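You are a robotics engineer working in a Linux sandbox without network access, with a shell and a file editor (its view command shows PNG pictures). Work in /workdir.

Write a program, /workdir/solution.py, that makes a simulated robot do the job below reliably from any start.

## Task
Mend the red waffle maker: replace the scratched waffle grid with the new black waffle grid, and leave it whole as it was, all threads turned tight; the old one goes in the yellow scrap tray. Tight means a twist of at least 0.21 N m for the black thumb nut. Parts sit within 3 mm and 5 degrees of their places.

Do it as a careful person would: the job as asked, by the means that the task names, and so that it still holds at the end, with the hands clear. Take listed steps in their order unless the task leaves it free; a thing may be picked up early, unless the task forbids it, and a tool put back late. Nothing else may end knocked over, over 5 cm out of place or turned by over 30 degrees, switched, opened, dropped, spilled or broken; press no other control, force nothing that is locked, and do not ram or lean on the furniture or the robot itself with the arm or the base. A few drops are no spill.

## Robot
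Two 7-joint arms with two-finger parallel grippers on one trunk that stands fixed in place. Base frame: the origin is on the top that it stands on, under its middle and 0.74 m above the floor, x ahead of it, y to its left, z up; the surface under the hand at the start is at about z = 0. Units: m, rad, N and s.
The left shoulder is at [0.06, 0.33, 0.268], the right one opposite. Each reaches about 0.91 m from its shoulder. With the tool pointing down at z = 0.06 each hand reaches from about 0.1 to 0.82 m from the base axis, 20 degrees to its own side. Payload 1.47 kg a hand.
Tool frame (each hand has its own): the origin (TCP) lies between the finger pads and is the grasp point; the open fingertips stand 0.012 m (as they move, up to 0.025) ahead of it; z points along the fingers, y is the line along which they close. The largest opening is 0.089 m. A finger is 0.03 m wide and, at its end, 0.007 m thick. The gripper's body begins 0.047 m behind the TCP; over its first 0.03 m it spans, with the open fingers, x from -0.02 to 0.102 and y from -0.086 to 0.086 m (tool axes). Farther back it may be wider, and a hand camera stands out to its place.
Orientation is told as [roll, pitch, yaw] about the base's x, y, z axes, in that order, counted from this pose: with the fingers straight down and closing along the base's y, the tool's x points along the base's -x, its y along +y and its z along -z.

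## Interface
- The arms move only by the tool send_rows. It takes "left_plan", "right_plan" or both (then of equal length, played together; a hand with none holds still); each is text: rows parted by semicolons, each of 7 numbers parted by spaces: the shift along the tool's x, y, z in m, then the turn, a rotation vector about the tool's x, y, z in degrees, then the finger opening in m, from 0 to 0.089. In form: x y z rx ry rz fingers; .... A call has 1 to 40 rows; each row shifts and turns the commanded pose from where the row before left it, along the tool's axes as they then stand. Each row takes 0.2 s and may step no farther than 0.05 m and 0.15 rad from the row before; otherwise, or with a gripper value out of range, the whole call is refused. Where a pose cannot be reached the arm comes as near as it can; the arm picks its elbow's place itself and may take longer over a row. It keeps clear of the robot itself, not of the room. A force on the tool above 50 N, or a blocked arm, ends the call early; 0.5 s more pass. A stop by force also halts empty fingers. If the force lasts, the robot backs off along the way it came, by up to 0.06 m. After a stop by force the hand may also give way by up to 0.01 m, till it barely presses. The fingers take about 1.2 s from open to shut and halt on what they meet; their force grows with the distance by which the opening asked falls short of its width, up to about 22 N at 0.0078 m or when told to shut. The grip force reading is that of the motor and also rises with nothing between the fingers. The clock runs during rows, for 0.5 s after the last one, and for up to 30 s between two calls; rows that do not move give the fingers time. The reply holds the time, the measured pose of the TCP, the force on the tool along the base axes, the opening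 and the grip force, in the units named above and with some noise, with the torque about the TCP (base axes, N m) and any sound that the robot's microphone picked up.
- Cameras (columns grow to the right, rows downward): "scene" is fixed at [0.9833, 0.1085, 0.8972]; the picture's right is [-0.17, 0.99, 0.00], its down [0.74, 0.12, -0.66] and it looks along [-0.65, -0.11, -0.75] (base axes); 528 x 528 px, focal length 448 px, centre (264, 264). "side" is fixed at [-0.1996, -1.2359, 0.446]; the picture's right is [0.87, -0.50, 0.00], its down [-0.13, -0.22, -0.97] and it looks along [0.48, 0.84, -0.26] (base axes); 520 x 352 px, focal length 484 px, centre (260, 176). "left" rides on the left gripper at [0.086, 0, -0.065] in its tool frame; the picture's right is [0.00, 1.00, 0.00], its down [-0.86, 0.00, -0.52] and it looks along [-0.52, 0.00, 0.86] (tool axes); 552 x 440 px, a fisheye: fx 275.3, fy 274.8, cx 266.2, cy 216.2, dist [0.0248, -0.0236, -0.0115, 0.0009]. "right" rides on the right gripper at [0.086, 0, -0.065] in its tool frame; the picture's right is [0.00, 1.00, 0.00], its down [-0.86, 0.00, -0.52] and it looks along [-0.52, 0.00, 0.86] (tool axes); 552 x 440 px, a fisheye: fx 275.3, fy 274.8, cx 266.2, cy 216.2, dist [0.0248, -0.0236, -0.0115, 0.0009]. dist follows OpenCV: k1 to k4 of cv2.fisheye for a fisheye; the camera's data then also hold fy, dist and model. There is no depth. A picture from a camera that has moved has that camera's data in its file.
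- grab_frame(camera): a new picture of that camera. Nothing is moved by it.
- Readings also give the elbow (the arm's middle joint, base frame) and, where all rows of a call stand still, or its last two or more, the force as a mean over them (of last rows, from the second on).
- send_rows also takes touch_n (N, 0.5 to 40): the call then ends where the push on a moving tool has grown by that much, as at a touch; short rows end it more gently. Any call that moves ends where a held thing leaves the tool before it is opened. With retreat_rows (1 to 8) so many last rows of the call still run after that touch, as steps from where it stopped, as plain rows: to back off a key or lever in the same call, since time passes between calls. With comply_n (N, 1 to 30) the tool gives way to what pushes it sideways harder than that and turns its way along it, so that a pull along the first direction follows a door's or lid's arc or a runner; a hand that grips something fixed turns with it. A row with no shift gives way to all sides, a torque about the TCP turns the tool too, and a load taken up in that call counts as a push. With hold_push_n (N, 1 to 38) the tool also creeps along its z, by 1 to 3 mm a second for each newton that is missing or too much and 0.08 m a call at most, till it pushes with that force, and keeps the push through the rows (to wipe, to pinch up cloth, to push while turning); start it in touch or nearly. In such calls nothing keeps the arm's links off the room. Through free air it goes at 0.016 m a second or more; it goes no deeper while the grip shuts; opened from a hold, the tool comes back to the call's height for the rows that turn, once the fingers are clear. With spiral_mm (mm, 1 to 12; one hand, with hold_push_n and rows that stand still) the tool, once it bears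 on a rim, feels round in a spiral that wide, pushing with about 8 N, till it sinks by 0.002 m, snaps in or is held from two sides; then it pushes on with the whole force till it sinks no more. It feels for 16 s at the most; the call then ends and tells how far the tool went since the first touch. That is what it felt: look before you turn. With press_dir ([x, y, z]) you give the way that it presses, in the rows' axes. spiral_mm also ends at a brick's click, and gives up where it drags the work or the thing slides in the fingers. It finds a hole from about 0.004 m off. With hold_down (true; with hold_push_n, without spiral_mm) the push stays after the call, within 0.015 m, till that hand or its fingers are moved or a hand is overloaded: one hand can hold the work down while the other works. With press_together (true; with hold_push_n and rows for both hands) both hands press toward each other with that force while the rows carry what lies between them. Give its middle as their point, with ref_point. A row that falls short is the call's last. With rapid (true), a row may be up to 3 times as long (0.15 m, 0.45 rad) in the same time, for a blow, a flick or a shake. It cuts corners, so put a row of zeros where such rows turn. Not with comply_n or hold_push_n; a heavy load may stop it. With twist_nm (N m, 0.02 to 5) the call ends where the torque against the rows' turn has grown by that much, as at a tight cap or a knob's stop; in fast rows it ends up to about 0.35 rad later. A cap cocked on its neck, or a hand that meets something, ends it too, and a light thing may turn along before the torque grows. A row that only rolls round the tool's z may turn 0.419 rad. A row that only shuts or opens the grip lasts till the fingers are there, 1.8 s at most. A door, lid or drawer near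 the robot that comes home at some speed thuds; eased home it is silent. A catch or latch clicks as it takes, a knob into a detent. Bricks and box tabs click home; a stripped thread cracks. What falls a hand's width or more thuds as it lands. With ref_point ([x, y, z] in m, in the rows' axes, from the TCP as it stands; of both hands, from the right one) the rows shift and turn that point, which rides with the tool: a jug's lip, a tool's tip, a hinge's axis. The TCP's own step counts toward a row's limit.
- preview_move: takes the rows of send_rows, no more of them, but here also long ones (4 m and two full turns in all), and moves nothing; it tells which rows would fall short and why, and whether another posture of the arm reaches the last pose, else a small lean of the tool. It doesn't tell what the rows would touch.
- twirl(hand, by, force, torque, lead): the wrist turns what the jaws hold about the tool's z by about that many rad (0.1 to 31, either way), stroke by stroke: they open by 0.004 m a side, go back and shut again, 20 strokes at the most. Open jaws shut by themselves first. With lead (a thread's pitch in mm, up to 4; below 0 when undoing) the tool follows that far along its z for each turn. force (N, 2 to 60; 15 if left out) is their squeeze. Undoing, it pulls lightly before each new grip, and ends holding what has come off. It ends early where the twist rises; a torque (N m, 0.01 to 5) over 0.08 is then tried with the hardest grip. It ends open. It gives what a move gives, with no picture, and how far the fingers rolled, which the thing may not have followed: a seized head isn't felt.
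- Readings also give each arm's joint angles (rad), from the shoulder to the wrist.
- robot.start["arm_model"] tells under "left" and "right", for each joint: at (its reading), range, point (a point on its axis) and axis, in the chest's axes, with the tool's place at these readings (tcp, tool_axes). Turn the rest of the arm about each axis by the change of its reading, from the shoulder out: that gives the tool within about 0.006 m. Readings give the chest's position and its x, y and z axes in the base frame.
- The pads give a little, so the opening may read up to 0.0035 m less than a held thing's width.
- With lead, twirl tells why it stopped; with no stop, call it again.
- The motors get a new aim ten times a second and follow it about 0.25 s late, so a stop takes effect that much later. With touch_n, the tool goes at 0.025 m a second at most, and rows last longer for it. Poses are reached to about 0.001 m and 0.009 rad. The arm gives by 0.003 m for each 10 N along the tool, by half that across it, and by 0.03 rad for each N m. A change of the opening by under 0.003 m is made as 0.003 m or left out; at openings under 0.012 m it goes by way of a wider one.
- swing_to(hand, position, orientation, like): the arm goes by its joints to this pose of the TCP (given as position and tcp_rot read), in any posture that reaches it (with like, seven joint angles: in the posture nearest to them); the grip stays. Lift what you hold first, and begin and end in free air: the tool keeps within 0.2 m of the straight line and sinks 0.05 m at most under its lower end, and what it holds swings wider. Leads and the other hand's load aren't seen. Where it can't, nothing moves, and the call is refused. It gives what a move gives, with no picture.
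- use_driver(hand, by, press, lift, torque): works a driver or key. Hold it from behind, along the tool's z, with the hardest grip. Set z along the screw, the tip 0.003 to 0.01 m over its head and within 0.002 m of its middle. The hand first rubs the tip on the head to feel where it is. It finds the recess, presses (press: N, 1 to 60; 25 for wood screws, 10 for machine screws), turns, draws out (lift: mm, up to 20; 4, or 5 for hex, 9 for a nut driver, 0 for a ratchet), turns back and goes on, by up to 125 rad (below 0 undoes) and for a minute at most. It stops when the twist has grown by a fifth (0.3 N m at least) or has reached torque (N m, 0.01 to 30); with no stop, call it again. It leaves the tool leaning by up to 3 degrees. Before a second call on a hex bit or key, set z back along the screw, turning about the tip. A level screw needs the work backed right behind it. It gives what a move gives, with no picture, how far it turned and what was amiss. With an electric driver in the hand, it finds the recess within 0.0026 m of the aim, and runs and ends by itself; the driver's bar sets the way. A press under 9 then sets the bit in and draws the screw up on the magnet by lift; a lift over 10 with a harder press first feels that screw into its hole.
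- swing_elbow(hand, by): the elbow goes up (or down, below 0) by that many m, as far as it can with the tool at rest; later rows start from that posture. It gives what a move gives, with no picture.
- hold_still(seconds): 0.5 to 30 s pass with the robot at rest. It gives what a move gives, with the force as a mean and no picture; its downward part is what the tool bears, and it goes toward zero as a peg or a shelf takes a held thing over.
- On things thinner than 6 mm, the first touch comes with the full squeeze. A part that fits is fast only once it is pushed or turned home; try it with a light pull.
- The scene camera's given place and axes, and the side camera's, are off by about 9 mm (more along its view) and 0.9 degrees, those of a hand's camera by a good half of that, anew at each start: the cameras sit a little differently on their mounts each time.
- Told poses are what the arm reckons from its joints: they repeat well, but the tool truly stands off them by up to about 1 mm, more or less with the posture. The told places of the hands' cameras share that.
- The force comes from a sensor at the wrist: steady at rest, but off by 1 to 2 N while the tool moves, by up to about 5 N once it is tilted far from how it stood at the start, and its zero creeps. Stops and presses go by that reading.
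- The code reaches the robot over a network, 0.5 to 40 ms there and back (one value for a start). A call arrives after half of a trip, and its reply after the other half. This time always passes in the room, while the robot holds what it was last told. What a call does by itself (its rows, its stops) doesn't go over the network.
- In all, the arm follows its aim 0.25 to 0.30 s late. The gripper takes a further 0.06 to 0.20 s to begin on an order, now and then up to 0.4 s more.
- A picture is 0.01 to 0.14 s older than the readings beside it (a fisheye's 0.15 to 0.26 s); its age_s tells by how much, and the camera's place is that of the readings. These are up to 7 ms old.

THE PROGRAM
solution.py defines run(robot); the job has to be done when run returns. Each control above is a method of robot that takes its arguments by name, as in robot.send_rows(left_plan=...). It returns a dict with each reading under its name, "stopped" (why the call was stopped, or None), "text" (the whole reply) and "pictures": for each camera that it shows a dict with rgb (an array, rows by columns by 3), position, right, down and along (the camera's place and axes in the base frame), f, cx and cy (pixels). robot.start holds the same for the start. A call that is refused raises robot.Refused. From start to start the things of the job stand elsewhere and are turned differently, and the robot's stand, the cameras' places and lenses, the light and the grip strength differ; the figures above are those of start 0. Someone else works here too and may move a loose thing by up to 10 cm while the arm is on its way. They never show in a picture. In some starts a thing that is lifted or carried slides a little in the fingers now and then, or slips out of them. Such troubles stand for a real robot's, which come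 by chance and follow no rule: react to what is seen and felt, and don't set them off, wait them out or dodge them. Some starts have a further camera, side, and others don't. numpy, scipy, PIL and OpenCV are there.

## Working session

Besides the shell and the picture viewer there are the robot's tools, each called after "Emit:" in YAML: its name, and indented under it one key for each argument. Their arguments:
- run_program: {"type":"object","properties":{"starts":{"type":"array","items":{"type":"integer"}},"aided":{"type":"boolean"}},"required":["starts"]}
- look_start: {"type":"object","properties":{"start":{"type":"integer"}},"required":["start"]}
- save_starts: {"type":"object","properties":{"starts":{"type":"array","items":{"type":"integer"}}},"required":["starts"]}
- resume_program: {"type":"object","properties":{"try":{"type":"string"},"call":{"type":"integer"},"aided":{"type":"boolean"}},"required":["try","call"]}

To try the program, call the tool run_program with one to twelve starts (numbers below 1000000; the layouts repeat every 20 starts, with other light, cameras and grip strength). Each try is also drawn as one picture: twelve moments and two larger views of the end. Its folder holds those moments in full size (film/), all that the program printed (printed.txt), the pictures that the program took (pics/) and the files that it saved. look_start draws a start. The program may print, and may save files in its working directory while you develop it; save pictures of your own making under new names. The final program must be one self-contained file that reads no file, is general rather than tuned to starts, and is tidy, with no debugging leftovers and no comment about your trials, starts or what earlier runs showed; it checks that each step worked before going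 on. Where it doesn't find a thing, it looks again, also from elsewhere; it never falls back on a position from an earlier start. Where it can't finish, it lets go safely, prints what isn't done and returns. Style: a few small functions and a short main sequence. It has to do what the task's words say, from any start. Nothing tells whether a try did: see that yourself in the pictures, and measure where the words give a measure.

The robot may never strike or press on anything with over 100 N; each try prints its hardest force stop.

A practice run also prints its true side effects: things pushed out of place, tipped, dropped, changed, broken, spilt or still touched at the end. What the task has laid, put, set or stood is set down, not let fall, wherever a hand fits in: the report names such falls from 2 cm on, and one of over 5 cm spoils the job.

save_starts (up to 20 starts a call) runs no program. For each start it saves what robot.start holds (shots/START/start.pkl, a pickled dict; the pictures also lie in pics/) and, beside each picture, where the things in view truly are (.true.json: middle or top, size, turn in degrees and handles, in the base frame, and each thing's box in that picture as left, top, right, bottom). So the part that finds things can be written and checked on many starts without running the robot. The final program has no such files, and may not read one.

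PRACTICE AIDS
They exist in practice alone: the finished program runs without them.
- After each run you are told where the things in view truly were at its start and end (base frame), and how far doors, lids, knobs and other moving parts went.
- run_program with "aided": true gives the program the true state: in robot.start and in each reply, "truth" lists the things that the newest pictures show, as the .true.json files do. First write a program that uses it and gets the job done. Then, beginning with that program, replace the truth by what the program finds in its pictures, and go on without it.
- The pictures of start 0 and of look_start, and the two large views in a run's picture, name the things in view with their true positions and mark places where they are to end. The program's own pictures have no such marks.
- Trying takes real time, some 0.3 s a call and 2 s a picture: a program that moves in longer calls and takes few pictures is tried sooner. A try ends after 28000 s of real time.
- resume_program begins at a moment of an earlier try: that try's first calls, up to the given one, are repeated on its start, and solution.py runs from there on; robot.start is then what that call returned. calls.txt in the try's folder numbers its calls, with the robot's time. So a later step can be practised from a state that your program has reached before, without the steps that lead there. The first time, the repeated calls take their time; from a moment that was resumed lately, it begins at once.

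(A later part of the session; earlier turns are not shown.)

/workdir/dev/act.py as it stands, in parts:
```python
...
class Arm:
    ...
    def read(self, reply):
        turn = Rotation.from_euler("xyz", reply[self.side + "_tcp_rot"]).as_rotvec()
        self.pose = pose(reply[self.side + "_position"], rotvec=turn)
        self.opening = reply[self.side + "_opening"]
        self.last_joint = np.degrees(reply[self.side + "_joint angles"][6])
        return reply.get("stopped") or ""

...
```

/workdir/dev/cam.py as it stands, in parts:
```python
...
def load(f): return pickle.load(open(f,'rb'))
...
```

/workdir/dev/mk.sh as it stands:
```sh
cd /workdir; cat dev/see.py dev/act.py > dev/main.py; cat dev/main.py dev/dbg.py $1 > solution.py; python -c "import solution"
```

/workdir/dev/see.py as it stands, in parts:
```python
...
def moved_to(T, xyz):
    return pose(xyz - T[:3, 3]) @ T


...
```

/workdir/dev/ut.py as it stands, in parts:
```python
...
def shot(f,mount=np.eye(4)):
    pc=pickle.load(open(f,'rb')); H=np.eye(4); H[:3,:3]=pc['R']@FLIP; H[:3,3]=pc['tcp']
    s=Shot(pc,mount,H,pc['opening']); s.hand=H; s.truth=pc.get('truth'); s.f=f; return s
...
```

```bash
cd /workdir && cat dev/act.py
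```

```text
def calibrated(shots, maker):
    """The camera's error and the maker's pose, from pictures of the whole maker taken from several sides."""
    sights = []
    for shot in shots:
        guesses = [raised(maker @ GRID_SEAT, rise) for rise in np.arange(-0.018, 0.019, 0.006)]
        grid, score = find([shot], GRID, guesses, 0.03, free=FREE)
        points, pixels, normals = shot.visible(GRID, grid)
        sights.append((shot, placed(GRID_SEAT, points), pixels, normals, score ** 2))
    mount, maker = solve_mount(sights, maker)
    for width in (3, 2, 1.5, 1.5):
        sights = []
        for shot in shots:
            shot.camera = shot.told @ mount
            for shape, seat in ((GRID, GRID_SEAT), (NUT, NUT_SEATS[0]), (NUT, NUT_SEATS[1])):
                points, pixels, normals, weights = shot.match(shape, maker @ seat, width)
                uncovered = norm(points[:, :2], axis=1) < 0.064
                sights.append((shot, placed(seat, points), pixels, normals, np.sqrt(weights) * uncovered))
        mount, maker = solve_mount(sights, maker)
    return mount, maker


def bare_table(shots, lattice):
    """Which points of a lattice on the table show nothing but the table's own colour, in light or in shadow."""
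    bare = np.zeros(lattice.shape[:2], bool)
    for shot in shots:
        pixels = shot.project(lattice)
        shown = sample(shot.clear, pixels) > 0
        colour = np.log(sample(cv2.GaussianBlur(np.float32(shot.picture["rgb"]), (0, 0), 1.5), pixels) + 1)
        colour -= np.median(colour[shown], axis=0)
        bare |= shown & (np.ptp(colour, axis=2) < 0.13) & (colour.mean(2) > -0.6)
    return cv2.medianBlur(np.uint8(bare), 3)


# ---------------------------------------------------------------- arms

WIDE = 0.089
TO_ROW = np.array([-1, 1, -1, *np.degrees([-1, 1, -1])])


class Arm:
    def __init__(self, robot, side):
        self.robot, self.side, self.sign = robot, side, 1 if side == "left" else -1
        self.shoulder = np.add(robot.start["chest position"], robot.start["arm_model"][side]["point"][0])
        self.read(robot.start)
        self.aim, self.fingers, self.mount, self.load = self.pose, WIDE, np.eye(4), None

    def read(self, reply):
        turn = Rotation.from_euler("xyz", reply[self.side + "_tcp_rot"]).as_rotvec()
        self.pose = pose(reply[self.side + "_position"], rotvec=turn)
        self.opening = reply[self.side + "_opening"]
        self.last_joint = np.degrees(reply[self.side + "_joint angles"][6])
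        return reply.get("stopped") or ""

    def use(self, control, **arguments):
        """Call a control that moves the hand by itself. Gives the reason for its stop, if any."""
        stopped = self.read(getattr(self.robot, control)(hand=self.side, **arguments))
        self.aim = self.pose
        return stopped

    def follow(self, poses, **options):
        """Send one row for each pose. Gives the reason for a stop, if any."""
        for first in range(0, len(poses), 40):
            batch = poses[first:first + 40]
            rows = [(*TO_ROW * six_of(inv(T) @ U), self.fingers) for T, U in zip([self.aim] + batch, batch)]
            plan = "; ".join(" ".join(f"{number:.6f}" for number in row) for row in rows)
            stopped = self.read(self.robot.send_rows(**{self.side + "_plan": plan}, **options))
            astray = stopped or apart(self.pose, batch[-1]) > 0.0018
            self.aim = self.pose if astray else nudged(batch[-1], 0.3 * six_of(inv(batch[-1]) @ self.pose))
            if stopped:
                break
        return stopped

    def reach(self, T):
        """The place of a pose from the shoulder, seen from above, as x + 1j * y."""
        return complex(*(T[:3, 3] - self.shoulder)[:2])

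    def wrist(self, T):
        """About where the last joint stands at this pose, in degrees."""
        return wrapped(self.sign * (yaw_of(T) - np.angle(self.reach(T), deg=True)) - 180)

    def path(self, target, step):
        """Poses on the straight way to the target, turning the way round that the wrist allows."""
        turn = wrapped(yaw_of(target) - yaw_of(self.aim))
        if abs(turn) > 20 or apart(target, self.aim) > 0.15:
            swing = np.angle(self.reach(target) / self.reach(self.aim), deg=True)
            turn += 360 * round((self.sign * (self.wrist(target) - self.last_joint) + swing - turn) / 360)
        start, end = (six_of(T @ pose(yaw=-yaw_of(T))) for T in (self.aim, target))
        count = 1 + int(max(apart(self.aim, target) / step, (np.radians(abs(turn)) + norm((end - start)[3:])) / 0.13))
        return [nudged(np.eye(4), start + (end - start) * share) @ pose(yaw=yaw_of(self.aim) + turn * share)
                for share in np.arange(1, count + 1) / count]

    def go(self, target, step=0.04):
        """Move through free air."""
        for _ in range(3):
            stopped = self.follow(self.path(target, step) + [target])
            if "blocked" in stopped and self.load is None:
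                self.use("swing_elbow", by=0.2)
            elif stopped or apart(self.pose, target) < 0.0025:
                break
        if stopped or apart(self.pose, target) > 0.01:
            raise Setback(stopped or f"the {self.side} hand does not get there")

    def feel(self, target, force):
        """Move slowly until a touch. Gives how far short of the target the hand is."""
        self.follow(self.path(target, 0.003), touch_n=force)
        return apart(self.pose, target)

    def grip(self, opening):
        self.fingers = opening
        self.follow([self.aim] * 4)

    def holds(self, part):
        return abs(self.opening - part.kind.width) < 0.003

    def look(self):
        self.follow([self.aim])
        picture = self.robot.grab_frame(camera=self.side)["pictures"][self.side]
        return Shot(picture, self.mount, self.pose, self.opening)


# ---------------------------------------------------------------- the parts and their places

@dataclass
class Kind:
    shape: Shape
    sure: float                 # the least score of a true find
    free: list                  # the ways in which its pose can vary
    levels: tuple = (0,)        # heights at which it may lie
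    turns: tuple = (0, 180)     # turns that leave it as it is
    grips: tuple = ()           # hand poses in its frame, the best first
    width: float = 0            # between the shut fingers
    gap: float = 0              # the opening on the way to it
    touch: float = 0            # the push at which it has been set down
    slides: tuple = ()          # the ways in which a slide in the fingers can be seen


@dataclass(eq=False)
class Part:
    name: str
    kind: Kind
    pose: np.ndarray = None
    lost: bool = True
    in_hand: np.ndarray = None


LEVELS = (0, 0.018, 0.062, 0.074, 0.084)
GRID_KIND = Kind(GRID, 0.5, FREE, LEVELS, grips=[pose((0, 0, 0.0342), yaw) for yaw in (0, 180, 90, 270)],
                 width=0.022, gap=0.027, touch=5, slides=FREE)
RING_KIND = Kind(RING, 0.5, FREE, LEVELS, grips=[pose(yaw=around + half) @ pose((-0.0903, 0, 0.0295), yaw)
                                                for around in (0, 45, -45) for half in (0, 180) for yaw in (90, -90)],
                 width=0.005, gap=0.014, touch=4, slides=[0, 1, 2, 3, 4])
NUT_KIND = Kind(NUT, 0.6, [0, 1, 2], (0, 0.057, 0.071, 0.08), range(0, 360, 30),
                [pose((0, 0, 0.0415), yaw) for yaw in (90, 270, 0, 180)], width=0.028, gap=0.045, touch=3, slides=[2])
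MAKER_KIND, TRAY_KIND = Kind(MAKER, 0.42, FLAT), Kind(TRAY, 0.55, FLAT)

GRID_SEAT, RING_SEAT, TRAY_FLOOR = pose((0, 0, 0.062)), pose((0, 0, 0.068)), pose((0, 0, 0.004))
NUT_SEATS = [pose((0, y, 0.071)) for y in (0.11, -0.11)]
NUT_RESTS = [pose((-0.085, y, 0.057)) for y in (0.11, -0.11)]
THREAD_PITCH_MM, THREAD_LENGTH, TORQUE = 1.25, 0.008, 0.28
LID = np.array([(0.111 + 0.375 * up + 0.927 * back, side * max(0.04, np.sqrt(max(0.087 ** 2 - (up - 0.111) ** 2, 0))),
                 0.101 + 0.927 * up - 0.375 * back)
                for up in np.arange(0, 0.25, 0.01) for side in np.linspace(-1, 1, 9) for back in (-0.02, 0.02)])
HOVER = pose((0, 0, 0.06))


def clearance(points, low, high):
    """How far the nearest of the points lies outside a box."""
    return np.maximum(low - points, points - high).max(1).min()


class Bench:
    """The two arms and what is known of the things on the table."""

    def __init__(self, robot):
        self.robot = robot
        self.left, self.right = self.arms = Arm(robot, "left"), Arm(robot, "right")
        self.arm = self.right
        self.maker, self.tray = Part("waffle maker", MAKER_KIND), Part("scrap tray", TRAY_KIND)
        self.old, self.new = Part("scratched grid", GRID_KIND), Part("new grid", GRID_KIND)
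        self.ring = Part("drip ring", RING_KIND)
        self.nuts = [Part("left thumb nut", NUT_KIND), Part("right thumb nut", NUT_KIND)]
        self.parts = [self.maker, self.tray, self.old, self.new, self.ring, *self.nuts]

    # ------------------------------------------------------------ getting about

    def lane(self, arm, y, z, yaw):
        """A hand pose on the line in front of the lid, along which the hands are free to move."""
        return pose((self.maker.pose[0, 3], y, z), arm.sign * yaw)

    def travel(self, target, fingers=None, height=0.17, step=0.04):
        """Take the working hand up, round the open lid and down to the target."""
        arm = self.arm
        (x0, y0, z0), (x1, y1, z1), (x, y, _) = arm.aim[:3, 3], target[:3, 3], self.maker.pose[:3, 3]
        z0, z1 = max(z0, height), max(z1, height)
        by_maker = arm.aim if abs(y0 - y) < abs(y1 - y) else target
        if arm.load:
            x -= max(0, by_maker[0, :3] @ arm.load.in_hand[:3, 3])
        corners = [moved_to(by_maker, (x, y0, z0)), moved_to(by_maker, (x, y1, z1))] if abs(y1 - y0) > 0.13 else []
        if z0 > arm.aim[2, 3] + 0.002:
            arm.go(moved_to(arm.aim, (x0, y0, z0)), step)
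        arm.fingers = arm.fingers if fingers is None else fingers
        for stop in corners + [moved_to(target, (x1, y1, z1))]:
            if apart(stop, target) > 0.002:
                arm.go(stop, step)
        arm.go(target, step)

    def withdraw(self):
        self.travel(self.lane(self.arm, 0.58 * self.arm.sign, 0.24, 110), WIDE)

    def work_with(self, arm):
        if arm is not self.arm:
            self.withdraw()
        self.arm = arm

    def nearest_arm(self, T):
        return min(self.arms, key=lambda arm: abs(arm.reach(T)))

    # ------------------------------------------------------------ finding things

    def find_maker(self):
        """Find the maker roughly, by its grid and its steel plate, from where the hands are and then from elsewhere."""
        for shift in (0, 0.15, -0.3, 0.45):
            for arm in self.arms:
                if shift:
                    arm.go(moved_to(arm.aim, (*arm.aim[:2, 3], 0.38)))
                    arm.go(pose((0.33, arm.sign * np.clip(arm.sign * arm.aim[1, 3] + shift, 0.12, 0.5), 0.38), 30 * arm.sign))
                shot = arm.look()
                guesses = [pose((*arm.pose[:2, 3], z)) for z in (0.05, 0.062, 0.074)]
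                grid, score = find([shot], GRID, guesses, 0.3, range(-45, 45, 2), LEVEL)
                if score > 0.45 and fit([shot], MAKER, grid @ inv(GRID_SEAT))[1] > 0.35:
                    self.maker.pose, self.maker.lost = raised(grid, -grid[2, 3]), False
                    return
        raise Setback("the waffle maker is not to be seen")

    def calibrate(self, arm):
        """Work out how the camera sits on this hand."""
        self.work_with(arm)
        for _ in range(3):
            shots = []
            toward = -0.05 * arm.reach(self.maker.pose) if abs(arm.reach(self.maker.pose)) > 0.6 else 0j
            for x, z, yaw in ((0, 0.23, 20), (0, 0.16, 20), (-0.01, 0.17, 90), (-0.02, 0.19, 180), (-0.01, 0.18, 260)):
                self.travel(self.maker.pose @ pose((x + toward.real, toward.imag, z), arm.sign * yaw), WIDE)
                shots.append(arm.look())
            mount, maker = calibrated(shots, self.maker.pose)
            checks = [fit([shot], GRID, maker @ GRID_SEAT) for shot in shots]
            if all(score > 0.45 and apart(grid, maker @ GRID_SEAT) < 0.002 for grid, score in checks):
                arm.mount, self.maker.pose = mount, maker
                return
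            self.search(self.maker)
        raise Setback(f"the pictures of the {arm.side} camera do not agree with each other")

    def survey(self):
        """Find everything before anything is taken apart."""
        self.find_maker()
        for self.arm in self.arms:
            self.withdraw()
        for arm, part in ((self.right, self.tray), (self.left, self.new)):
            self.calibrate(arm)
            for fitted, seat in zip((self.old, self.ring, *self.nuts), (GRID_SEAT, RING_SEAT, *NUT_SEATS)):
                fitted.pose, fitted.lost = self.maker.pose @ seat, False
            part.pose = self.maker.pose @ pose((-0.03, 0.3 * arm.sign, 0))
        self.search(self.new)
        self.search(self.tray)

    def accept(self, part, T, score):
        """Take a find as the part's pose, unless it is doubtful or is the part's twin."""
        twins = [other for other in self.parts if other.kind is part.kind and other is not part and not other.lost]
        if score < part.kind.sure or any(apart(T, twin.pose) < 0.02 for twin in twins):
            return False
        if part is self.maker:
            T = T @ pose(yaw=180 * (T[0, 0] < 0))
        part.pose, part.lost = T, False
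        return True

    def spot(self, part, shots, reach=0.012):
        """Find the part in these pictures, at or near its known pose."""
        guesses = [raised(part.pose, rise) for rise in (0, -0.006, 0.006)]
        turns = (0,) if part.kind is NUT_KIND else range(-6, 7, 2)
        return self.accept(part, *find(shots, part.kind.shape, guesses, reach, turns, part.kind.free))

    def look_past_load(self):
        shot, load = self.arm.look(), self.arm.load
        if load:
            outline = placed(self.arm.pose @ load.in_hand, load.kind.shape.outline[0] * 1.06)
            shot.hide(outline)
        return shot

    def search(self, part):
        """Look for a part from above: round the place where it was last, then from farther and farther along."""
        kind, (x, y) = part.kind, part.pose[:2, 3]
        turns = (0,) if kind is NUT_KIND else range(-90, 90, 3)
        for shift, yaw in ((0, 60), (0, 170), (0.15, 40), (-0.15, 40), (0.3, 120), (-0.3, 120), (0.6, 60), (-0.6, 60)):
            along = np.clip(y + shift, -0.65, 0.65)
            if not self.arm.load and abs(self.arm.reach(self.lane(self.arm, along, 0, 0))) > 0.6:
                self.work_with(self.nearest_arm(self.lane(self.arm, along, 0, 0)))
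            self.travel(self.lane(self.arm, np.clip(along, *np.add(self.arm.shoulder[1], (-0.58, 0.58))), 0.24, yaw),
                        0 if self.arm.load else WIDE)
            shot = self.look_past_load()
            guesses = [pose((x, y + shift * (abs(shift) > 0.2), z)) for z in kind.levels]
            if self.accept(part, *find([shot], kind.shape, guesses, 0.22, turns, kind.free, 8)):
                return
        raise Setback(f"the {part.name} is not to be seen")

    def inspect(self, base):
        """Measure the maker or the tray with the working hand, from straight above."""
        for _ in range(3):
            outward = self.arm.reach(base.pose)
            place = outward / abs(outward) * np.clip(abs(outward), 0.25, 0.67) + complex(*self.arm.shoulder[:2])
            self.travel(pose((place.real, place.imag, 0.21), self.arm.sign * (20 if base is self.maker else 110)), WIDE)
            if self.spot(base, [self.arm.look()]):
                return
            self.search(base)
        raise Setback(f"the {base.name} can not be measured")

    def close_look(self, part):
        """Measure the part under the hand; a nut is too small to show its height from one side only."""
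        shots = [self.arm.look()]
        if part.kind is NUT_KIND:
            here = self.arm.aim
            self.arm.go(here @ pose(yaw=-90 * self.arm.sign * np.sign(self.arm.wrist(here) or 1)))
            shots.append(self.arm.look())
            self.arm.go(here)
        part.lost = not self.spot(part, shots)
        return not part.lost

    def check_load(self):
        """See how the part sits in the fingers."""
        arm, part = self.arm, self.arm.load
        shot = arm.look()
        if not arm.holds(part):
            raise Setback(f"the {part.name} has slipped out")
        kind, known = part.kind, arm.pose @ part.in_hand
        T, score = find([shot], kind.shape, [raised(known, rise) for rise in (0, 0.003, -0.003, -0.006, -0.009)],
                        0.008 * (0 in kind.slides), range(-8, 9, 2) if 5 in kind.slides else (0,), kind.slides)
        if score < kind.sure:
            raise Setback(f"the {part.name} sits askew in the fingers")
        if kind is not NUT_KIND or apart(T, known) > 0.0025:
            part.in_hand = inv(arm.pose) @ T

    def free_spot(self):
        """A bare place on the table, on the new grid's side of the maker, with room for the ring."""
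        side = np.sign(placed(inv(self.maker.pose), self.new.pose[:3, 3])[1])
        x, y = np.meshgrid(np.arange(-0.2, 0.42, 0.005), np.arange(0.1, 0.7, 0.005))
        lattice = placed(self.maker.pose, np.dstack([x, side * y, 0 * x]))
        shots = []
        for along, yaw in ((0.3, 90), (0.3, 270), (0.42, 20), (0.22, 20)):
            view = self.maker.pose @ pose((0.08, side * along, 0.26))
            self.work_with(self.nearest_arm(view))
            self.travel(view @ pose(yaw=self.arm.sign * yaw), WIDE)
            shots.append(self.arm.look())
            room = cv2.distanceTransform(np.pad(bare_table(shots, lattice), 1), cv2.DIST_L2, 5)[1:-1, 1:-1] * 0.005
            merit = 8 * np.minimum(room, 0.15) - np.hypot(x, y) - 9 * ((x > 0.26) | (x < 0.05) | (y < 0.27))
            if len(shots) > 1 and room.flat[merit.argmax()] > 0.125:
                return moved_to(self.maker.pose, lattice.reshape(-1, 3)[merit.argmax()])
        raise Setback("there is no room on the table")

    # ------------------------------------------------------------ handling things

    def effort(self, arm, hand, part):
        """How awkward it is for the arm to hold the part with this hand pose."""
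        others = [placed(other.pose, other.kind.shape.points) for other in self.parts if other is not part and not other.lost]
        points = placed(inv(hand), np.vstack(others + [placed(self.maker.pose, LID)]))
        half = part.kind.gap / 2 + 0.007
        room = min(clearance(points, (-0.11, -0.086, 0.047), (0.03, 0.086, 0.2)) - 0.004,
                   clearance(points, (-0.015, -half, -0.02), (0.015, half, 0.047)))
        return ((abs(arm.reach(hand)) - 0.44) / 0.25) ** 6 + (arm.wrist(hand) / 160) ** 12 + (room < 0) * (5 - 500 * room)

    def choose_grip(self, part, goal):
        """The arm, the grip and the way round of the goal that take the least effort."""
        def total(option):
            arm, rank, end = option
            take, put = part.pose @ part.kind.grips[rank], end @ part.kind.grips[rank]
            return (self.effort(arm, take, part) + 0.5 * self.effort(arm, put, part) + 0.1 * (rank // 2)
                    + 0.0005 * abs(arm.wrist(put) - arm.wrist(take)) + 0.02 * (arm is not self.arm))
        arm, rank, end = min(((arm, rank, goal @ pose(yaw=turn)) for arm in self.arms
                              for rank in range(len(part.kind.grips)) for turn in part.kind.turns), key=total)
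        return arm, part.kind.grips[rank], end

    def reach_for(self, part, goal):
        """Bring open fingers round the part. Gives the goal, turned the way round that suits the grip."""
        for _ in range(4):
            if part.lost:
                self.search(part)
            arm, grip, end = self.choose_grip(part, goal)
            self.work_with(arm)
            self.travel(part.pose @ grip @ HOVER, part.kind.gap)
            if self.close_look(part) and apart(arm.pose, part.pose @ grip @ HOVER) < 0.012:
                hand = (part.pose if tilt_of(part.pose) > 3 else pose(part.pose[:3, 3], yaw_of(part.pose))) @ grip
                arm.go(hand @ pose((0, 0, 0.035)))
                if arm.feel(hand, 3) > 0.004:
                    raise Setback(f"the fingers do not get round the {part.name}")
                part.in_hand = inv(arm.pose) @ hand @ inv(grip)
                return end
        raise Setback(f"the {part.name} can not be measured")

    def on_stud(self, part):
        return part.kind is NUT_KIND and any(apart(part.pose, self.maker.pose @ seat) < 0.011 for seat in NUT_SEATS)

    def pick_up(self, part, goal):
        """Grip the part, unscrewing it if it is on a stud, and lift it clear. Gives the goal as reach_for does."""
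        for _ in range(8):
            end, arm = self.reach_for(part, goal), self.arm
            if not self.on_stud(part) or "come off" in arm.use("twirl", by=-31, force=20, lead=-THREAD_PITCH_MM):
                break
        else:
            raise Setback(f"the {part.name} does not come off")
        arm.grip(0)
        if not arm.holds(part):
            raise Setback(f"the fingers missed the {part.name}")
        arm.load = part
        arm.go(raised(arm.aim, 0.012 if part.kind is NUT_KIND else 0.03), 0.004)
        self.check_load()
        return end

    def carry(self, goal):
        """Hold the part over the goal, just clear of the studs and of all else on the maker."""
        part = self.arm.load
        hand = goal @ inv(part.in_hand)
        small = part.kind is NUT_KIND
        over = raised(hand, (0.095 if small else 0.11) - goal[2, 3])
        self.travel(over, height=over[2, 3], step=0.01 if small else 0.025)
        self.check_load()

    def lower(self, goal):
        """Lower the part onto the goal until it bears. Gives how far over the goal that was."""
        arm, part = self.arm, self.arm.load
        hand = goal @ inv(part.in_hand)
        arm.go(raised(hand, arm.aim[2, 3] - hand[2, 3]), 0.01)
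        return arm.feel(raised(hand, -0.008), part.kind.touch) - 0.008

    def slip_over_studs(self, goal):
        """Lower the part over the studs, feeling round for them where it lands on their ends."""
        arm, part = self.arm, self.arm.load
        slack = 0.002 if part.kind is NUT_KIND else 0.004
        for turn in (0, 0.6, -0.6):
            if self.lower(goal @ pose(yaw=turn)) > slack:
                arm.follow([arm.aim] * 3, hold_push_n=part.kind.touch + 2, spiral_mm=3)
                arm.aim = arm.pose
            self.check_load()
            if apart(arm.pose @ part.in_hand, goal) < 1.5 * slack:
                return
            self.carry(goal)
        raise Setback(f"the {part.name} does not go over the studs")

    def release(self):
        """Open the fingers and go straight up. Tells whether the part is seen where it was left."""
        arm, part = self.arm, self.arm.load
        part.pose, arm.load = arm.pose @ part.in_hand, None
        if part.kind is NUT_KIND:
            part.pose = moved_to(self.maker.pose, part.pose[:3, 3])
        arm.grip(part.kind.gap)
        arm.go(raised(arm.aim, 0.06), 0.015)
        return self.close_look(part)

    def move_once(self, part, base, place, over_studs):
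        def goal():
            return base.pose @ place if base else place

        if base:
            self.work_with(self.choose_grip(part, goal())[0])
            self.inspect(base)
        place = place @ inv(goal()) @ self.pick_up(part, goal())
        self.carry(goal())
        if base:
            T, score = fit([self.look_past_load()], base.kind.shape, base.pose)
            if score < base.kind.sure or apart(T, base.pose) > 0.005:
                self.search(base)
                self.carry(goal())
        if over_studs:
            self.slip_over_studs(goal())
        elif self.lower(goal()) > 0.008:
            raise Setback(f"something is in the way under the {part.name}")
        slack = 0.0025 if over_studs else 0.015
        if not self.release() or apart(part.pose, goal()) > slack or tilt_of(part.pose) > 3:
            raise Setback(f"the {part.name} is not in its place")

    def recover(self):
        """Get the working hand empty and clear after a setback."""
        arm, part = self.arm, self.arm.load
        if part and arm.holds(part):
            rest = self.maker.pose @ NUT_RESTS[self.nuts.index(part)] if part.kind is NUT_KIND else part.pose
            rest = moved_to(pose(yaw=yaw_of(arm.pose @ part.in_hand)), rest[:3, 3]) if part.kind is NUT_KIND else rest
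            try:
                self.carry(rest)
            except Setback:
                pass
            if arm.holds(part):
                self.lower(rest)
                self.release()
        if arm.load:
            part.pose, part.lost, arm.load = arm.pose @ part.in_hand, True, None
        arm.grip(min(arm.opening + 0.006, WIDE))
        arm.go(raised(arm.aim, max(0.17 - arm.aim[2, 3], 0)))

    def persist(self, action, *arguments):
        for attempts_left in range(5, -1, -1):
            try:
                return action(*arguments)
            except Setback:
                self.recover()
                if not attempts_left:
                    raise

    def move(self, part, base, place, over_studs=False):
        """Bring a part to a place on a base, or on the table if there is no base, and see that it is there."""
        self.persist(self.move_once, part, base, place, over_studs)

    def screw_on_once(self, nut, seat):
        if nut.lost or not self.on_stud(nut):
            self.move_once(nut, self.maker, raised(seat, THREAD_LENGTH), True)
        for _ in range(6):
            self.reach_for(nut, nut.pose)
            if "torque asked" in self.arm.use("twirl", by=31, force=20, lead=THREAD_PITCH_MM, torque=TORQUE):
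                self.arm.go(pose(raised(self.arm.aim, 0.06)[:3, 3], yaw_of(self.arm.aim)))
                if self.close_look(nut) and abs(nut.pose[2, 3] - seat[2, 3]) < 0.002:
                    return
                self.move_once(nut, self.maker, NUT_RESTS[self.nuts.index(nut)], False)
                break
        raise Setback(f"the {nut.name} does not come tight on its seat")


def run(robot):
    bench = Bench(robot)
    maker = bench.maker
    steps = [("find the parts", bench.survey)]
    steps += [(f"take off the {nut.name}", bench.move, nut, maker, rest) for nut, rest in zip(bench.nuts, NUT_RESTS)]
    steps += [("take off the drip ring", lambda: bench.move(bench.ring, None, bench.free_spot())),
              ("lay the scratched grid in the scrap tray", bench.move, bench.old, bench.tray, TRAY_FLOOR),
              ("put in the new grid", bench.move, bench.new, maker, GRID_SEAT, True),
              ("put back the drip ring", bench.move, bench.ring, maker, RING_SEAT, True)]
    steps += [(f"screw the {nut.name} tight", bench.persist, bench.screw_on_once, nut, seat)
              for nut, seat in zip(bench.nuts, NUT_SEATS)]
    steps += [("take the hands clear", bench.withdraw)]
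    for done, (_, step, *arguments) in enumerate(steps):
        try:
            step(*arguments)
        except (Setback, robot.Refused) as trouble:
            print(f"Stopped because {trouble}. Not done: {'; '.join(step[0] for step in steps[done:])}.")
            return
    print("The waffle maker is mended.")
```

```bash
cd /workdir && cat dev/dbg.py dev/ut.py && ls runs
```

```text
# ---- development logging
import pickle as _pk, traceback as _tb, time as _time, sys as _sys
np.set_printoptions(suppress=True, linewidth=220, precision=4)
_st = dict(n=0, clock=0, calls=0, depth=0)
def _log(*a):
    with open('log.txt', 'a') as f: print('%4d %6.1f' % (_st['calls'], _st['clock']), ' ' * _st['depth'], *a, file=f)
def _fmt(v):
    if isinstance(v, np.ndarray) and v.shape == (4, 4): return '<%.4f %.4f %.4f y%.1f t%.1f>' % (*v[:3, 3], yaw_of(v), tilt_of(v))
    if isinstance(v, Part): return v.name
    if isinstance(v, Arm): return v.side
    if isinstance(v, (tuple, list)): return '(' + ' '.join(_fmt(x) for x in v) + ')'
    if isinstance(v, (float, np.floating)): return '%.4f' % v
    if isinstance(v, Shot): return 'p%03d' % v.n
    return getattr(v, '__name__', str(v))
class _Robot:
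    def __init__(s, r): s.r = r; s.start = r.start; s.Refused = r.Refused
    def __getattr__(s, name):
        def call(**kw):
            _st['calls'] += 1
            r = getattr(s.r, name)(**kw); _st['truth'] = r.get('truth')
            if 'clock' in r:
                _st['clock'] = r['clock']; k = kw.get('hand') or ('left' if 'left_plan' in kw else 'right')
                x = [l for l in r['text'].split('\n') if not l.startswith(('left_', 'right_', 'chest', 'clock', 'stops so')) and 'joints allow' not in l]
                _log('  .', name, k, r[k + '_position'], np.degrees(r[k + '_tcp_rot']).round(1), 'F', r[k + '_ft_force'], 'op', r[k + '_opening'], 'q', np.round(r[k + '_joint angles'], 2),
                     {a: b for a, b in kw.items() if not a.endswith('_plan') and a != 'hand'} or '', '>> %s' % x if x else '')
            return r
        return call
def _trace(cls, name):
    f = getattr(cls, name)
    def g(self, *a, **k):
        _log(name, _fmt(a)); _st['depth'] += 1
        try: r = f(self, *a, **k)
        except Setback as e:
            if not hasattr(e, 'seen'): e.seen = 1; _log('SETBACK', e)
            raise
        finally: _st['depth'] -= 1
        if r is not None: _log(name, '->', _fmt(r))
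        return r
    setattr(cls, name, g)
for _n in [n for n in vars(Bench) if not n.startswith('_') and n not in ('lane', 'effort', 'nearest_arm', 'on_stud', 'travel', 'work_with', 'obstacles')]: _trace(Bench, _n)
_look = Arm.look
def _look2(self):
    s = _look(self); _st['n'] += 1; s.n = _st['n']; fr = _sys._getframe(1)
    tag = fr.f_code.co_name.replace('_', '')
    pc = dict(s.picture); pc.update(tcp=self.pose[:3, 3], R=self.pose[:3, :3] @ np.diag([-1., 1, -1]), opening=self.opening, truth=_st['truth'], mount=self.mount)
    pc['rgb'] = cv2.imencode('.png', pc['rgb'])[1]
    _pk.dump(pc, open('p%03d_%s_%s.pkl' % (s.n, self.side, tag), 'wb'))
    _log('PIC', s.n, tag, _fmt(self.pose))
    for t in _st['truth'] or []:
        if any(w in t['name'] for w in ('nut', 'ring', 'grid')) and norm(np.array(t['centre'][:2]) - self.pose[:2, 3]) < (.06 if 'nut' in t['name'] else .1): _log('   TRUE', t['name'], t['centre'], t['yaw'], t['tilt'])
    return s
Arm.look = _look2
_find = find
def find(shots, shape, *a, **k):
    t = _time.time(); r = _find(shots, shape, *a, **k)
    _log('find', [n for n, v in globals().items() if v is shape][0], _fmt(shots), _fmt(r), '%.1fs' % (_time.time() - t)); return r
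_run = run
def run(robot):
    t = _time.time()
    try: _run(_Robot(robot))
    except Exception: _log('CRASH', _tb.format_exc()); print('CRASH', _tb.format_exc()[-600:])
    _log('END real %.0f s' % (_time.time() - t))
import pickle,glob,sys,time
sys.path.insert(0,'/workdir/dev')
from see import *
np.set_printoptions(suppress=True,linewidth=200,precision=2)
FLIP=np.diag([-1.,1,-1])
def shot(f,mount=np.eye(4)):
    pc=pickle.load(open(f,'rb')); H=np.eye(4); H[:3,:3]=pc['R']@FLIP; H[:3,3]=pc['tcp']
    s=Shot(pc,mount,H,pc['opening']); s.hand=H; s.truth=pc.get('truth'); s.f=f; return s
def true(s,name,near=None):
    c=[t for t in s.truth if t['name']==name]
    if not c: return None
    t=min(c,key=lambda t:0 if near is None else np.linalg.norm(np.array(t['centre'][:2])-near[:2]))
    h={'black thumb nut':.028,'batter drip ring':.017,'yellow scrap tray':.03}.get(name,.018)
    T=pose(np.array(t['centre'])-[0,0,h/2],t['yaw']+90)
    if name=='red waffle maker': T=T@pose((-.005,0,0)); T[2,3]=0
    return T
def draw(s,*items,sc=2,mask=True,text=None):
    im=np.ascontiguousarray(s.picture['rgb'][...,::-1]); im=(255*(im/255.)**.7).astype(np.uint8)
    if mask: im[s.clear==0]=im[s.clear==0]*[1,.7,.7]+0
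    im=cv2.resize(im,None,fx=sc,fy=sc,interpolation=cv2.INTER_CUBIC)
    for k,(sh,T) in enumerate(items):
        if T is None: continue
        _,px,_=s.visible(sh,T)
        for p in px: cv2.circle(im,(int(((p.real+.5)*sc-.5)*16),int(((p.imag+.5)*sc-.5)*16)),12 if sc>1 else 4,[(0,255,0),(0,0,255),(255,0,0),(255,0,255)][k%4],-1,cv2.LINE_AA,4)
    im=np.ascontiguousarray(im[::-1,::-1]); cv2.putText(im,text or '/'.join(s.f.split('/')[-2:]),(3,14),0,.5,(0,255,255),1)
    return im
def tile(ims,cols,out='/workdir/tmp/m.png'):
    h,w=ims[0].shape[:2]; W=np.zeros((h*((len(ims)+cols-1)//cols),w*cols,3),np.uint8)
    for k,i in enumerate(ims): W[h*(k//cols):h*(k//cols+1),w*(k%cols):w*(k%cols+1)]=i
    cv2.imwrite(out,W)
def err(T,U,per=180): return np.r_[1000*(T[:3,3]-U[:3,3]),(yaw_of(T)-yaw_of(U)+per/2)%per-per/2,tilt_of(T)]
002_start0
003_start0
004_start0
005_start0
006_start0
007_start0
008_start0
009_start0
010_start0
011_start1
011_start14
011_start15
011_start2
011_start3
011_start5
011_start7
011_start8
012_start0
013_start3
```

```bash
cd /workdir && python - <<'E'
import re
s=open('dev/act.py').read()
old=s[s.index("        by_maker = arm.aim if"):s.index("        if z0 > arm.aim[2, 3] + 0.002:")]
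new='''        first, second = arm.aim, target
        if arm.load is self.ring:
            first = second = arm.aim if abs(y0 - y) < abs(y1 - y) else target
            x -= max(0, first[0, :3] @ arm.load.in_hand[:3, 3])
        corners = [moved_to(first, (x, y0, z0)), moved_to(second, (x, y1, z1))] if abs(y1 - y0) > 0.13 else []
'''
s=s.replace(old,new)
open('dev/act.py','w').write(s)
u=open('dev/ut.py').read()
u=u.replace('''def shot(f,mount=np.eye(4)):
    pc=pickle.load(open(f,'rb'));''','''def shot(f,mount=None):
    pc=pickle.load(open(f,'rb'))
    if pc['rgb'].ndim<3: pc['rgb']=cv2.imdecode(pc['rgb'],1)
    if mount is None: mount=pc.get('mount',np.eye(4))
    pass;''')
open('dev/ut.py','w').write(u)
E
sh dev/mk.sh
```

```text
(no output)
```

Emit:
run_program:
  starts: [0,1,2,5,7,14]
  aided: true

```text
start 0: the program ran to its end; ended at 1421 s after 519 calls; force stops 0; side effects: none; picture: runs/014_start0/film.png
truly, at the start (base frame, m): black waffle grid middle [0.381, 0.38, 0.009], turned -170.0 degrees; batter drip ring middle [0.365, 0.0, 0.077], turned -90.0 degrees; black thumb nut middle [0.365, 0.11, 0.085], turned -90.0 degrees; black thumb nut middle [0.365, -0.11, 0.085], turned -90.0 degrees; scratched waffle grid middle [0.365, 0.0, 0.071], turned -90.0 degrees; scrap top [0.282, -0.316, 0.004], turned -105.0 degrees; red waffle maker lid middle [0.52, 0.0, 0.206], turned to 112.0 degrees (shut 0.0, open 112.0); waffle maker leaflet middle [0.617, -0.237, 0.133], turned -88.0 degrees; red waffle maker middle [0.37, 0.0, 0.055], turned -90.0 degrees; yellow scrap tray middle [0.282, -0.316, 0.015], turned -105.0 degrees
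truly, at the end (base frame, m): black waffle grid middle [0.365, 0.001, 0.071], turned 90.0 degrees; batter drip ring middle [0.364, -0.001, 0.076], turned -90.0 degrees; black thumb nut middle [0.365, 0.11, 0.085], turned -150.0 degrees; black thumb nut middle [0.365, -0.11, 0.085], turned 178.0 degrees; scratched waffle grid middle [0.283, -0.316, 0.013], turned -104.0 degrees; scrap top [0.282, -0.316, 0.004], turned -105.0 degrees; strawberry pan middle [0.295, 0.631, 0.03], turned -90.0 degrees; topping lid middle [0.44, 0.631, 0.013], turned -90.0 degrees; yellow scrap tray middle [0.282, -0.316, 0.015], turned -105.0 degrees; waffle maker leaflet middle [0.617, -0.237, 0.133], turned -88.0 degrees
truly, parts that move: red waffle maker lid turns from 0 (shut) to 112 (open) degrees: 112 at the start, 112 to 112 on the way, 112 at the end
The waffle maker is mended.

start 1: the program ran to its end; ended at 727 s after 263 calls; force stops 0; side effects: none; picture: runs/014_start1/film.png
truly, at the start (base frame, m): black waffle grid middle [0.265, 0.328, 0.009], turned -42.0 degrees; batter drip ring middle [0.365, 0.0, 0.077], turned -90.0 degrees; black thumb nut middle [0.365, 0.11, 0.085], turned -90.0 degrees; black thumb nut middle [0.365, -0.11, 0.085], turned -90.0 degrees; scratched waffle grid middle [0.365, 0.0, 0.071], turned -90.0 degrees; scrap top [0.265, -0.309, 0.004], turned -93.0 degrees; red waffle maker lid middle [0.52, 0.0, 0.206], turned to 112.0 degrees (shut 0.0, open 112.0); waffle maker leaflet middle [0.571, -0.378, 0.133], turned -91.0 degrees; yellow scrap tray middle [0.265, -0.309, 0.015], turned -93.0 degrees; red waffle maker middle [0.37, 0.0, 0.055], turned -90.0 degrees
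truly, at the end (base frame, m): black waffle grid middle [0.265, 0.328, 0.009], turned -42.0 degrees; batter drip ring middle [0.503, 0.282, 0.009], turned -89.0 degrees; black thumb nut middle [0.277, 0.113, 0.071], turned -102.0 degrees; black thumb nut middle [0.28, -0.111, 0.071], turned -164.0 degrees; scratched waffle grid middle [0.365, 0.0, 0.071], turned -90.0 degrees; scrap top [0.265, -0.309, 0.004], turned -93.0 degrees; yellow scrap tray middle [0.265, -0.309, 0.015], turned -93.0 degrees; waffle maker leaflet middle [0.571, -0.378, 0.133], turned -91.0 degrees; red waffle maker lid middle [0.52, 0.0, 0.206], turned to 112.0 degrees (shut 0.0, open 112.0); red waffle maker middle [0.37, 0.0, 0.055], turned -90.0 degrees
truly, parts that move: red waffle maker lid turns from 0 (shut) to 112 (open) degrees: 112 at the start, 112 to 112 on the way, 112 at the end
Stopped because the left hand does not get there. Not done: lay the scratched grid in the scrap tray; put in the new grid; put back the drip ring; screw the left thumb nut tight; screw the right thumb nut tight; take the hands clear.

start 2: the program ran to its end; ended at 1313 s after 473 calls; force stops 0; side effects: none; picture: runs/014_start2/film.png
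truly, at the start (base frame, m): black waffle grid middle [0.247, 0.348, 0.009], turned 108.0 degrees; batter drip ring middle [0.365, 0.0, 0.077], turned -90.0 degrees; black thumb nut middle [0.365, 0.11, 0.085], turned -90.0 degrees; black thumb nut middle [0.365, -0.11, 0.085], turned -90.0 degrees; scratched waffle grid middle [0.365, 0.0, 0.071], turned -90.0 degrees; scrap top [0.328, -0.326, 0.004], turned -102.0 degrees; red waffle maker lid middle [0.52, 0.0, 0.206], turned to 112.0 degrees (shut 0.0, open 112.0); red waffle maker middle [0.37, 0.0, 0.055], turned -90.0 degrees; yellow scrap tray middle [0.328, -0.326, 0.015], turned -102.0 degrees; waffle maker leaflet middle [0.63, -0.368, 0.133], turned -91.0 degrees
truly, at the end (base frame, m): black waffle grid middle [0.365, 0.0, 0.071], turned 90.0 degrees; batter drip ring middle [0.365, -0.001, 0.076], turned -90.0 degrees; black thumb nut middle [0.365, 0.11, 0.085], turned -154.0 degrees; black thumb nut middle [0.365, -0.11, 0.085], turned 177.0 degrees; scratched waffle grid middle [0.329, -0.326, 0.013], turned -102.0 degrees; scrap top [0.328, -0.326, 0.004], turned -102.0 degrees; strawberry pan middle [0.295, 0.631, 0.03], turned -90.0 degrees; topping lid middle [0.44, 0.631, 0.013], turned -90.0 degrees; chocolate chip pan middle [0.295, 0.723, 0.03], turned -90.0 degrees; topping lid middle [0.44, 0.723, 0.013], turned -90.0 degrees; blueberry pan middle [0.295, 0.815, 0.03], turned -90.0 degrees; topping lid middle [0.44, 0.815, 0.013], turned -90.0 degrees; yellow scrap tray middle [0.328, -0.326, 0.015], turned -102.0 degrees; waffle maker leaflet middle [0.63, -0.368, 0.133], turned -91.0 degrees
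truly, parts that move: red waffle maker lid turns from 0 (shut) to 112 (open) degrees: 112 at the start, 112 to 112 on the way, 112 at the end
The waffle maker is mended.

start 5: the program ran to its end; ended at 1377 s after 706 calls; force stops 0; side effects: none; picture: runs/014_start5/film.png
truly, at the start (base frame, m): black waffle grid middle [0.334, 0.229, 0.009], turned -111.0 degrees; batter drip ring middle [0.365, -0.1, 0.077], turned -90.0 degrees; black thumb nut middle [0.365, 0.01, 0.085], turned -90.0 degrees; black thumb nut middle [0.365, -0.21, 0.085], turned -90.0 degrees; scratched waffle grid middle [0.365, -0.1, 0.071], turned -90.0 degrees; scrap top [0.345, -0.457, 0.004], turned -69.0 degrees; red waffle maker lid middle [0.52, -0.1, 0.206], turned to 112.0 degrees (shut 0.0, open 112.0); waffle maker leaflet middle [0.615, -0.444, 0.133], turned -91.0 degrees; red waffle maker middle [0.37, -0.1, 0.055], turned -90.0 degrees; yellow scrap tray middle [0.345, -0.457, 0.015], turned -69.0 degrees
truly, at the end (base frame, m): black waffle grid middle [0.37, -0.099, 0.071], turned 88.0 degrees; batter drip ring middle [0.369, -0.098, 0.077], turned -92.0 degrees; black thumb nut middle [0.273, 0.126, 0.014], turned 116.0 degrees; black thumb nut middle [0.28, -0.204, 0.071], turned -103.0 degrees; scratched waffle grid middle [0.345, -0.457, 0.013], turned 111.0 degrees; scrap top [0.345, -0.457, 0.004], turned -69.0 degrees; chocolate chip pan middle [0.295, 0.623, 0.03], turned -90.0 degrees; strawberry pan middle [0.295, 0.531, 0.03], turned -90.0 degrees; topping lid middle [0.44, 0.623, 0.013], turned -90.0 degrees; topping lid middle [0.44, 0.531, 0.013], turned -90.0 degrees; blueberry pan middle [0.295, 0.715, 0.03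], turned -90.0 degrees; red waffle maker middle [0.375, -0.098, 0.055], turned -92.0 degrees; topping lid middle [0.44, 0.715, 0.013], turned -90.0 degrees; red waffle maker lid middle [0.525, -0.104, 0.206], turned to 112.0 degrees (shut 0.0, open 112.0); topping cooler leaflet middle [0.634, 0.84, 0.133], turned -90.0 degrees
truly, parts that move: red waffle maker lid turns from 0 (shut) to 112 (open) degrees: 112 at the start, 112 to 112 on the way, 112 at the end
Stopped because the left thumb nut can not be measured. Not done: screw the left thumb nut tight; screw the right thumb nut tight; take the hands clear.

start 7: the program ran to its end; ended at 855 s after 318 calls; force stops 0; side effects: none; picture: runs/014_start7/film.png
truly, at the start (base frame, m): black waffle grid middle [0.198, 0.108, 0.009], turned 11.0 degrees; batter drip ring middle [0.315, -0.25, 0.077], turned -90.0 degrees; black thumb nut middle [0.315, -0.14, 0.085], turned -90.0 degrees; black thumb nut middle [0.315, -0.36, 0.085], turned -90.0 degrees; scratched waffle grid middle [0.315, -0.25, 0.071], turned -90.0 degrees; scrap top [0.181, -0.557, 0.004], turned -94.0 degrees; red waffle maker lid middle [0.47, -0.25, 0.206], turned to 112.0 degrees (shut 0.0, open 112.0); waffle maker leaflet middle [0.57, -0.589, 0.133], turned -89.0 degrees; red waffle maker middle [0.32, -0.25, 0.055], turned -90.0 degrees; yellow scrap tray middle [0.181, -0.557, 0.015], turned -94.0 degrees
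truly, at the end (base frame, m): black waffle grid middle [0.197, 0.109, 0.009], turned 11.0 degrees; batter drip ring middle [0.436, 0.036, 0.009], turned -89.0 degrees; black thumb nut middle [0.229, -0.14, 0.071], turned 174.0 degrees; black thumb nut middle [0.231, -0.36, 0.071], turned 127.0 degrees; scratched waffle grid middle [0.181, -0.558, 0.013], turned -94.0 degrees; scrap top [0.181, -0.557, 0.004], turned -94.0 degrees; blueberry pan middle [0.245, 0.565, 0.03], turned -90.0 degrees; topping lid middle [0.39, 0.565, 0.013], turned -90.0 degrees; chocolate chip pan middle [0.245, 0.473, 0.03], turned -90.0 degrees; topping lid middle [0.39, 0.473, 0.013], turned -90.0 degrees; strawberry pan middle [0.245, 0.381, 0.03], turned -90.0 degrees; topping lid middle [0.39, 0.381, 0.013], turned -90.0 degrees; topping cooler leaflet middle [0.584, 0.69, 0.133], turned -90.0 degrees; red waffle maker middle [0.32, -0.25, 0.055], turned -90.0 degrees; red waffle maker lid middle [0.47, -0.25, 0.206], turned to 112.0 degrees (shut 0.0, open 112.0)
truly, parts that move: red waffle maker lid turns from 0 (shut) to 112 (open) degrees: 112 at the start, 112 to 112 on the way, 112 at the end
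Stopped because the right hand does not get there. Not done: put in the new grid; put back the drip ring; screw the left thumb nut tight; screw the right thumb nut tight; take the hands clear.

start 14: the program ran to its end; ended at 1365 s after 479 calls; force stops 0; side effects: none; picture: runs/014_start14/film.png
truly, at the start (base frame, m): black waffle grid middle [0.399, 0.366, 0.009], turned -2.0 degrees; batter drip ring middle [0.365, 0.05, 0.077], turned -90.0 degrees; black thumb nut middle [0.365, 0.16, 0.085], turned -90.0 degrees; black thumb nut middle [0.365, -0.06, 0.085], turned -90.0 degrees; scratched waffle grid middle [0.365, 0.05, 0.071], turned -90.0 degrees; scrap top [0.334, -0.279, 0.004], turned -100.0 degrees; red waffle maker lid middle [0.52, 0.05, 0.206], turned to 112.0 degrees (shut 0.0, open 112.0); red waffle maker middle [0.37, 0.05, 0.055], turned -90.0 degrees; waffle maker leaflet middle [0.614, -0.292, 0.133], turned -93.0 degrees; yellow scrap tray middle [0.334, -0.279, 0.015], turned -100.0 degrees
truly, at the end (base frame, m): black waffle grid middle [0.365, 0.049, 0.071], turned -90.0 degrees; batter drip ring middle [0.364, 0.049, 0.076], turned -90.0 degrees; black thumb nut middle [0.365, 0.16, 0.085], turned 172.0 degrees; black thumb nut middle [0.365, -0.06, 0.085], turned -94.0 degrees; scratched waffle grid middle [0.335, -0.279, 0.013], turned -100.0 degrees; scrap top [0.334, -0.279, 0.004], turned -100.0 degrees; strawberry pan middle [0.295, 0.681, 0.03], turned -90.0 degrees; topping lid middle [0.44, 0.681, 0.013], turned -90.0 degrees; chocolate chip pan middle [0.295, 0.773, 0.03], turned -90.0 degrees; topping lid middle [0.44, 0.773, 0.013], turned -90.0 degrees; blueberry pan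 middle [0.295, 0.865, 0.03], turned -90.0 degrees; topping lid middle [0.44, 0.865, 0.013], turned -90.0 degrees; yellow scrap tray middle [0.334, -0.279, 0.015], turned -100.0 degrees; waffle maker leaflet middle [0.614, -0.292, 0.133], turned -93.0 degrees
truly, parts that move: red waffle maker lid turns from 0 (shut) to 112 (open) degrees: 112 at the start, 112 to 112 on the way, 112 at the end
The waffle maker is mended.
```

```bash
cd /workdir; ls runs | tail -7; for d in runs/014*; do echo == $d; cat $d/printed.txt | tail -3; grep -E "SETBACK|CRASH|END" $d/log.txt; done
```

```text
013_start3
014_start0
014_start1
014_start14
014_start2
014_start5
014_start7
== runs/014_start0
The waffle maker is mended.
 302  813.5        SETBACK the drip ring sits askew in the fingers
 307  821.0       SETBACK the drip ring sits askew in the fingers
 519 1420.6  END real 1568 s
== runs/014_start1
Stopped because the left hand does not get there. Not done: lay the scratched grid in the scrap tray; put in the new grid; put back the drip ring; screw the left thumb nut tight; screw the right thumb nut tight; take the hands clear.
 191  632.5      SETBACK stopped in row 8 (left hand): the held thing left the tool; the commanded pose is now the measured one
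 221  684.2      SETBACK the left hand does not get there
 229  692.0       SETBACK the left hand does not get there
 237  700.6       SETBACK the left hand does not get there
 245  708.7       SETBACK the left hand does not get there
 253  717.0       SETBACK the left hand does not get there
 261  724.6       SETBACK the left hand does not get there
 263  727.1  END real 818 s
== runs/014_start14
The waffle maker is mended.
 222  696.5      SETBACK stopped in row 2 (right hand): the held thing left the tool; the commanded pose is now the measured one
 479 1365.4  END real 1486 s
== runs/014_start2
The waffle maker is mended.
 280  752.1      SETBACK the fingers missed the drip ring
 473 1312.5  END real 1454 s
== runs/014_start5
Stopped because the left thumb nut can not be measured. Not done: screw the left thumb nut tight; screw the right thumb nut tight; take the hands clear.
 252  743.1      SETBACK stopped in row 21 (left hand): the held thing left the tool; the commanded pose is now the measured one
 374  908.1       SETBACK the left thumb nut can not be measured
 440 1001.6       SETBACK the left thumb nut can not be measured
 506 1095.2       SETBACK the left thumb nut can not be measured
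 572 1188.0       SETBACK the left thumb nut can not be measured
 638 1281.4       SETBACK the left thumb nut can not be measured
 704 1374.3       SETBACK the left thumb nut can not be measured
 706 1377.1  END real 1308 s
== runs/014_start7
Stopped because the right hand does not get there. Not done: put in the new grid; put back the drip ring; screw the left thumb nut tight; screw the right thumb nut tight; take the hands clear.
 254  748.1      SETBACK stopped in row 3 (right hand): the held thing left the tool; the commanded pose is now the measured one
 268  769.6       SETBACK the right hand does not get there
 280  790.1       SETBACK the right hand does not get there
 292  810.8       SETBACK the right hand does not get there
 304  831.5       SETBACK the right hand does not get there
 316  852.3       SETBACK the right hand does not get there
 318  855.0  END real 907 s
```

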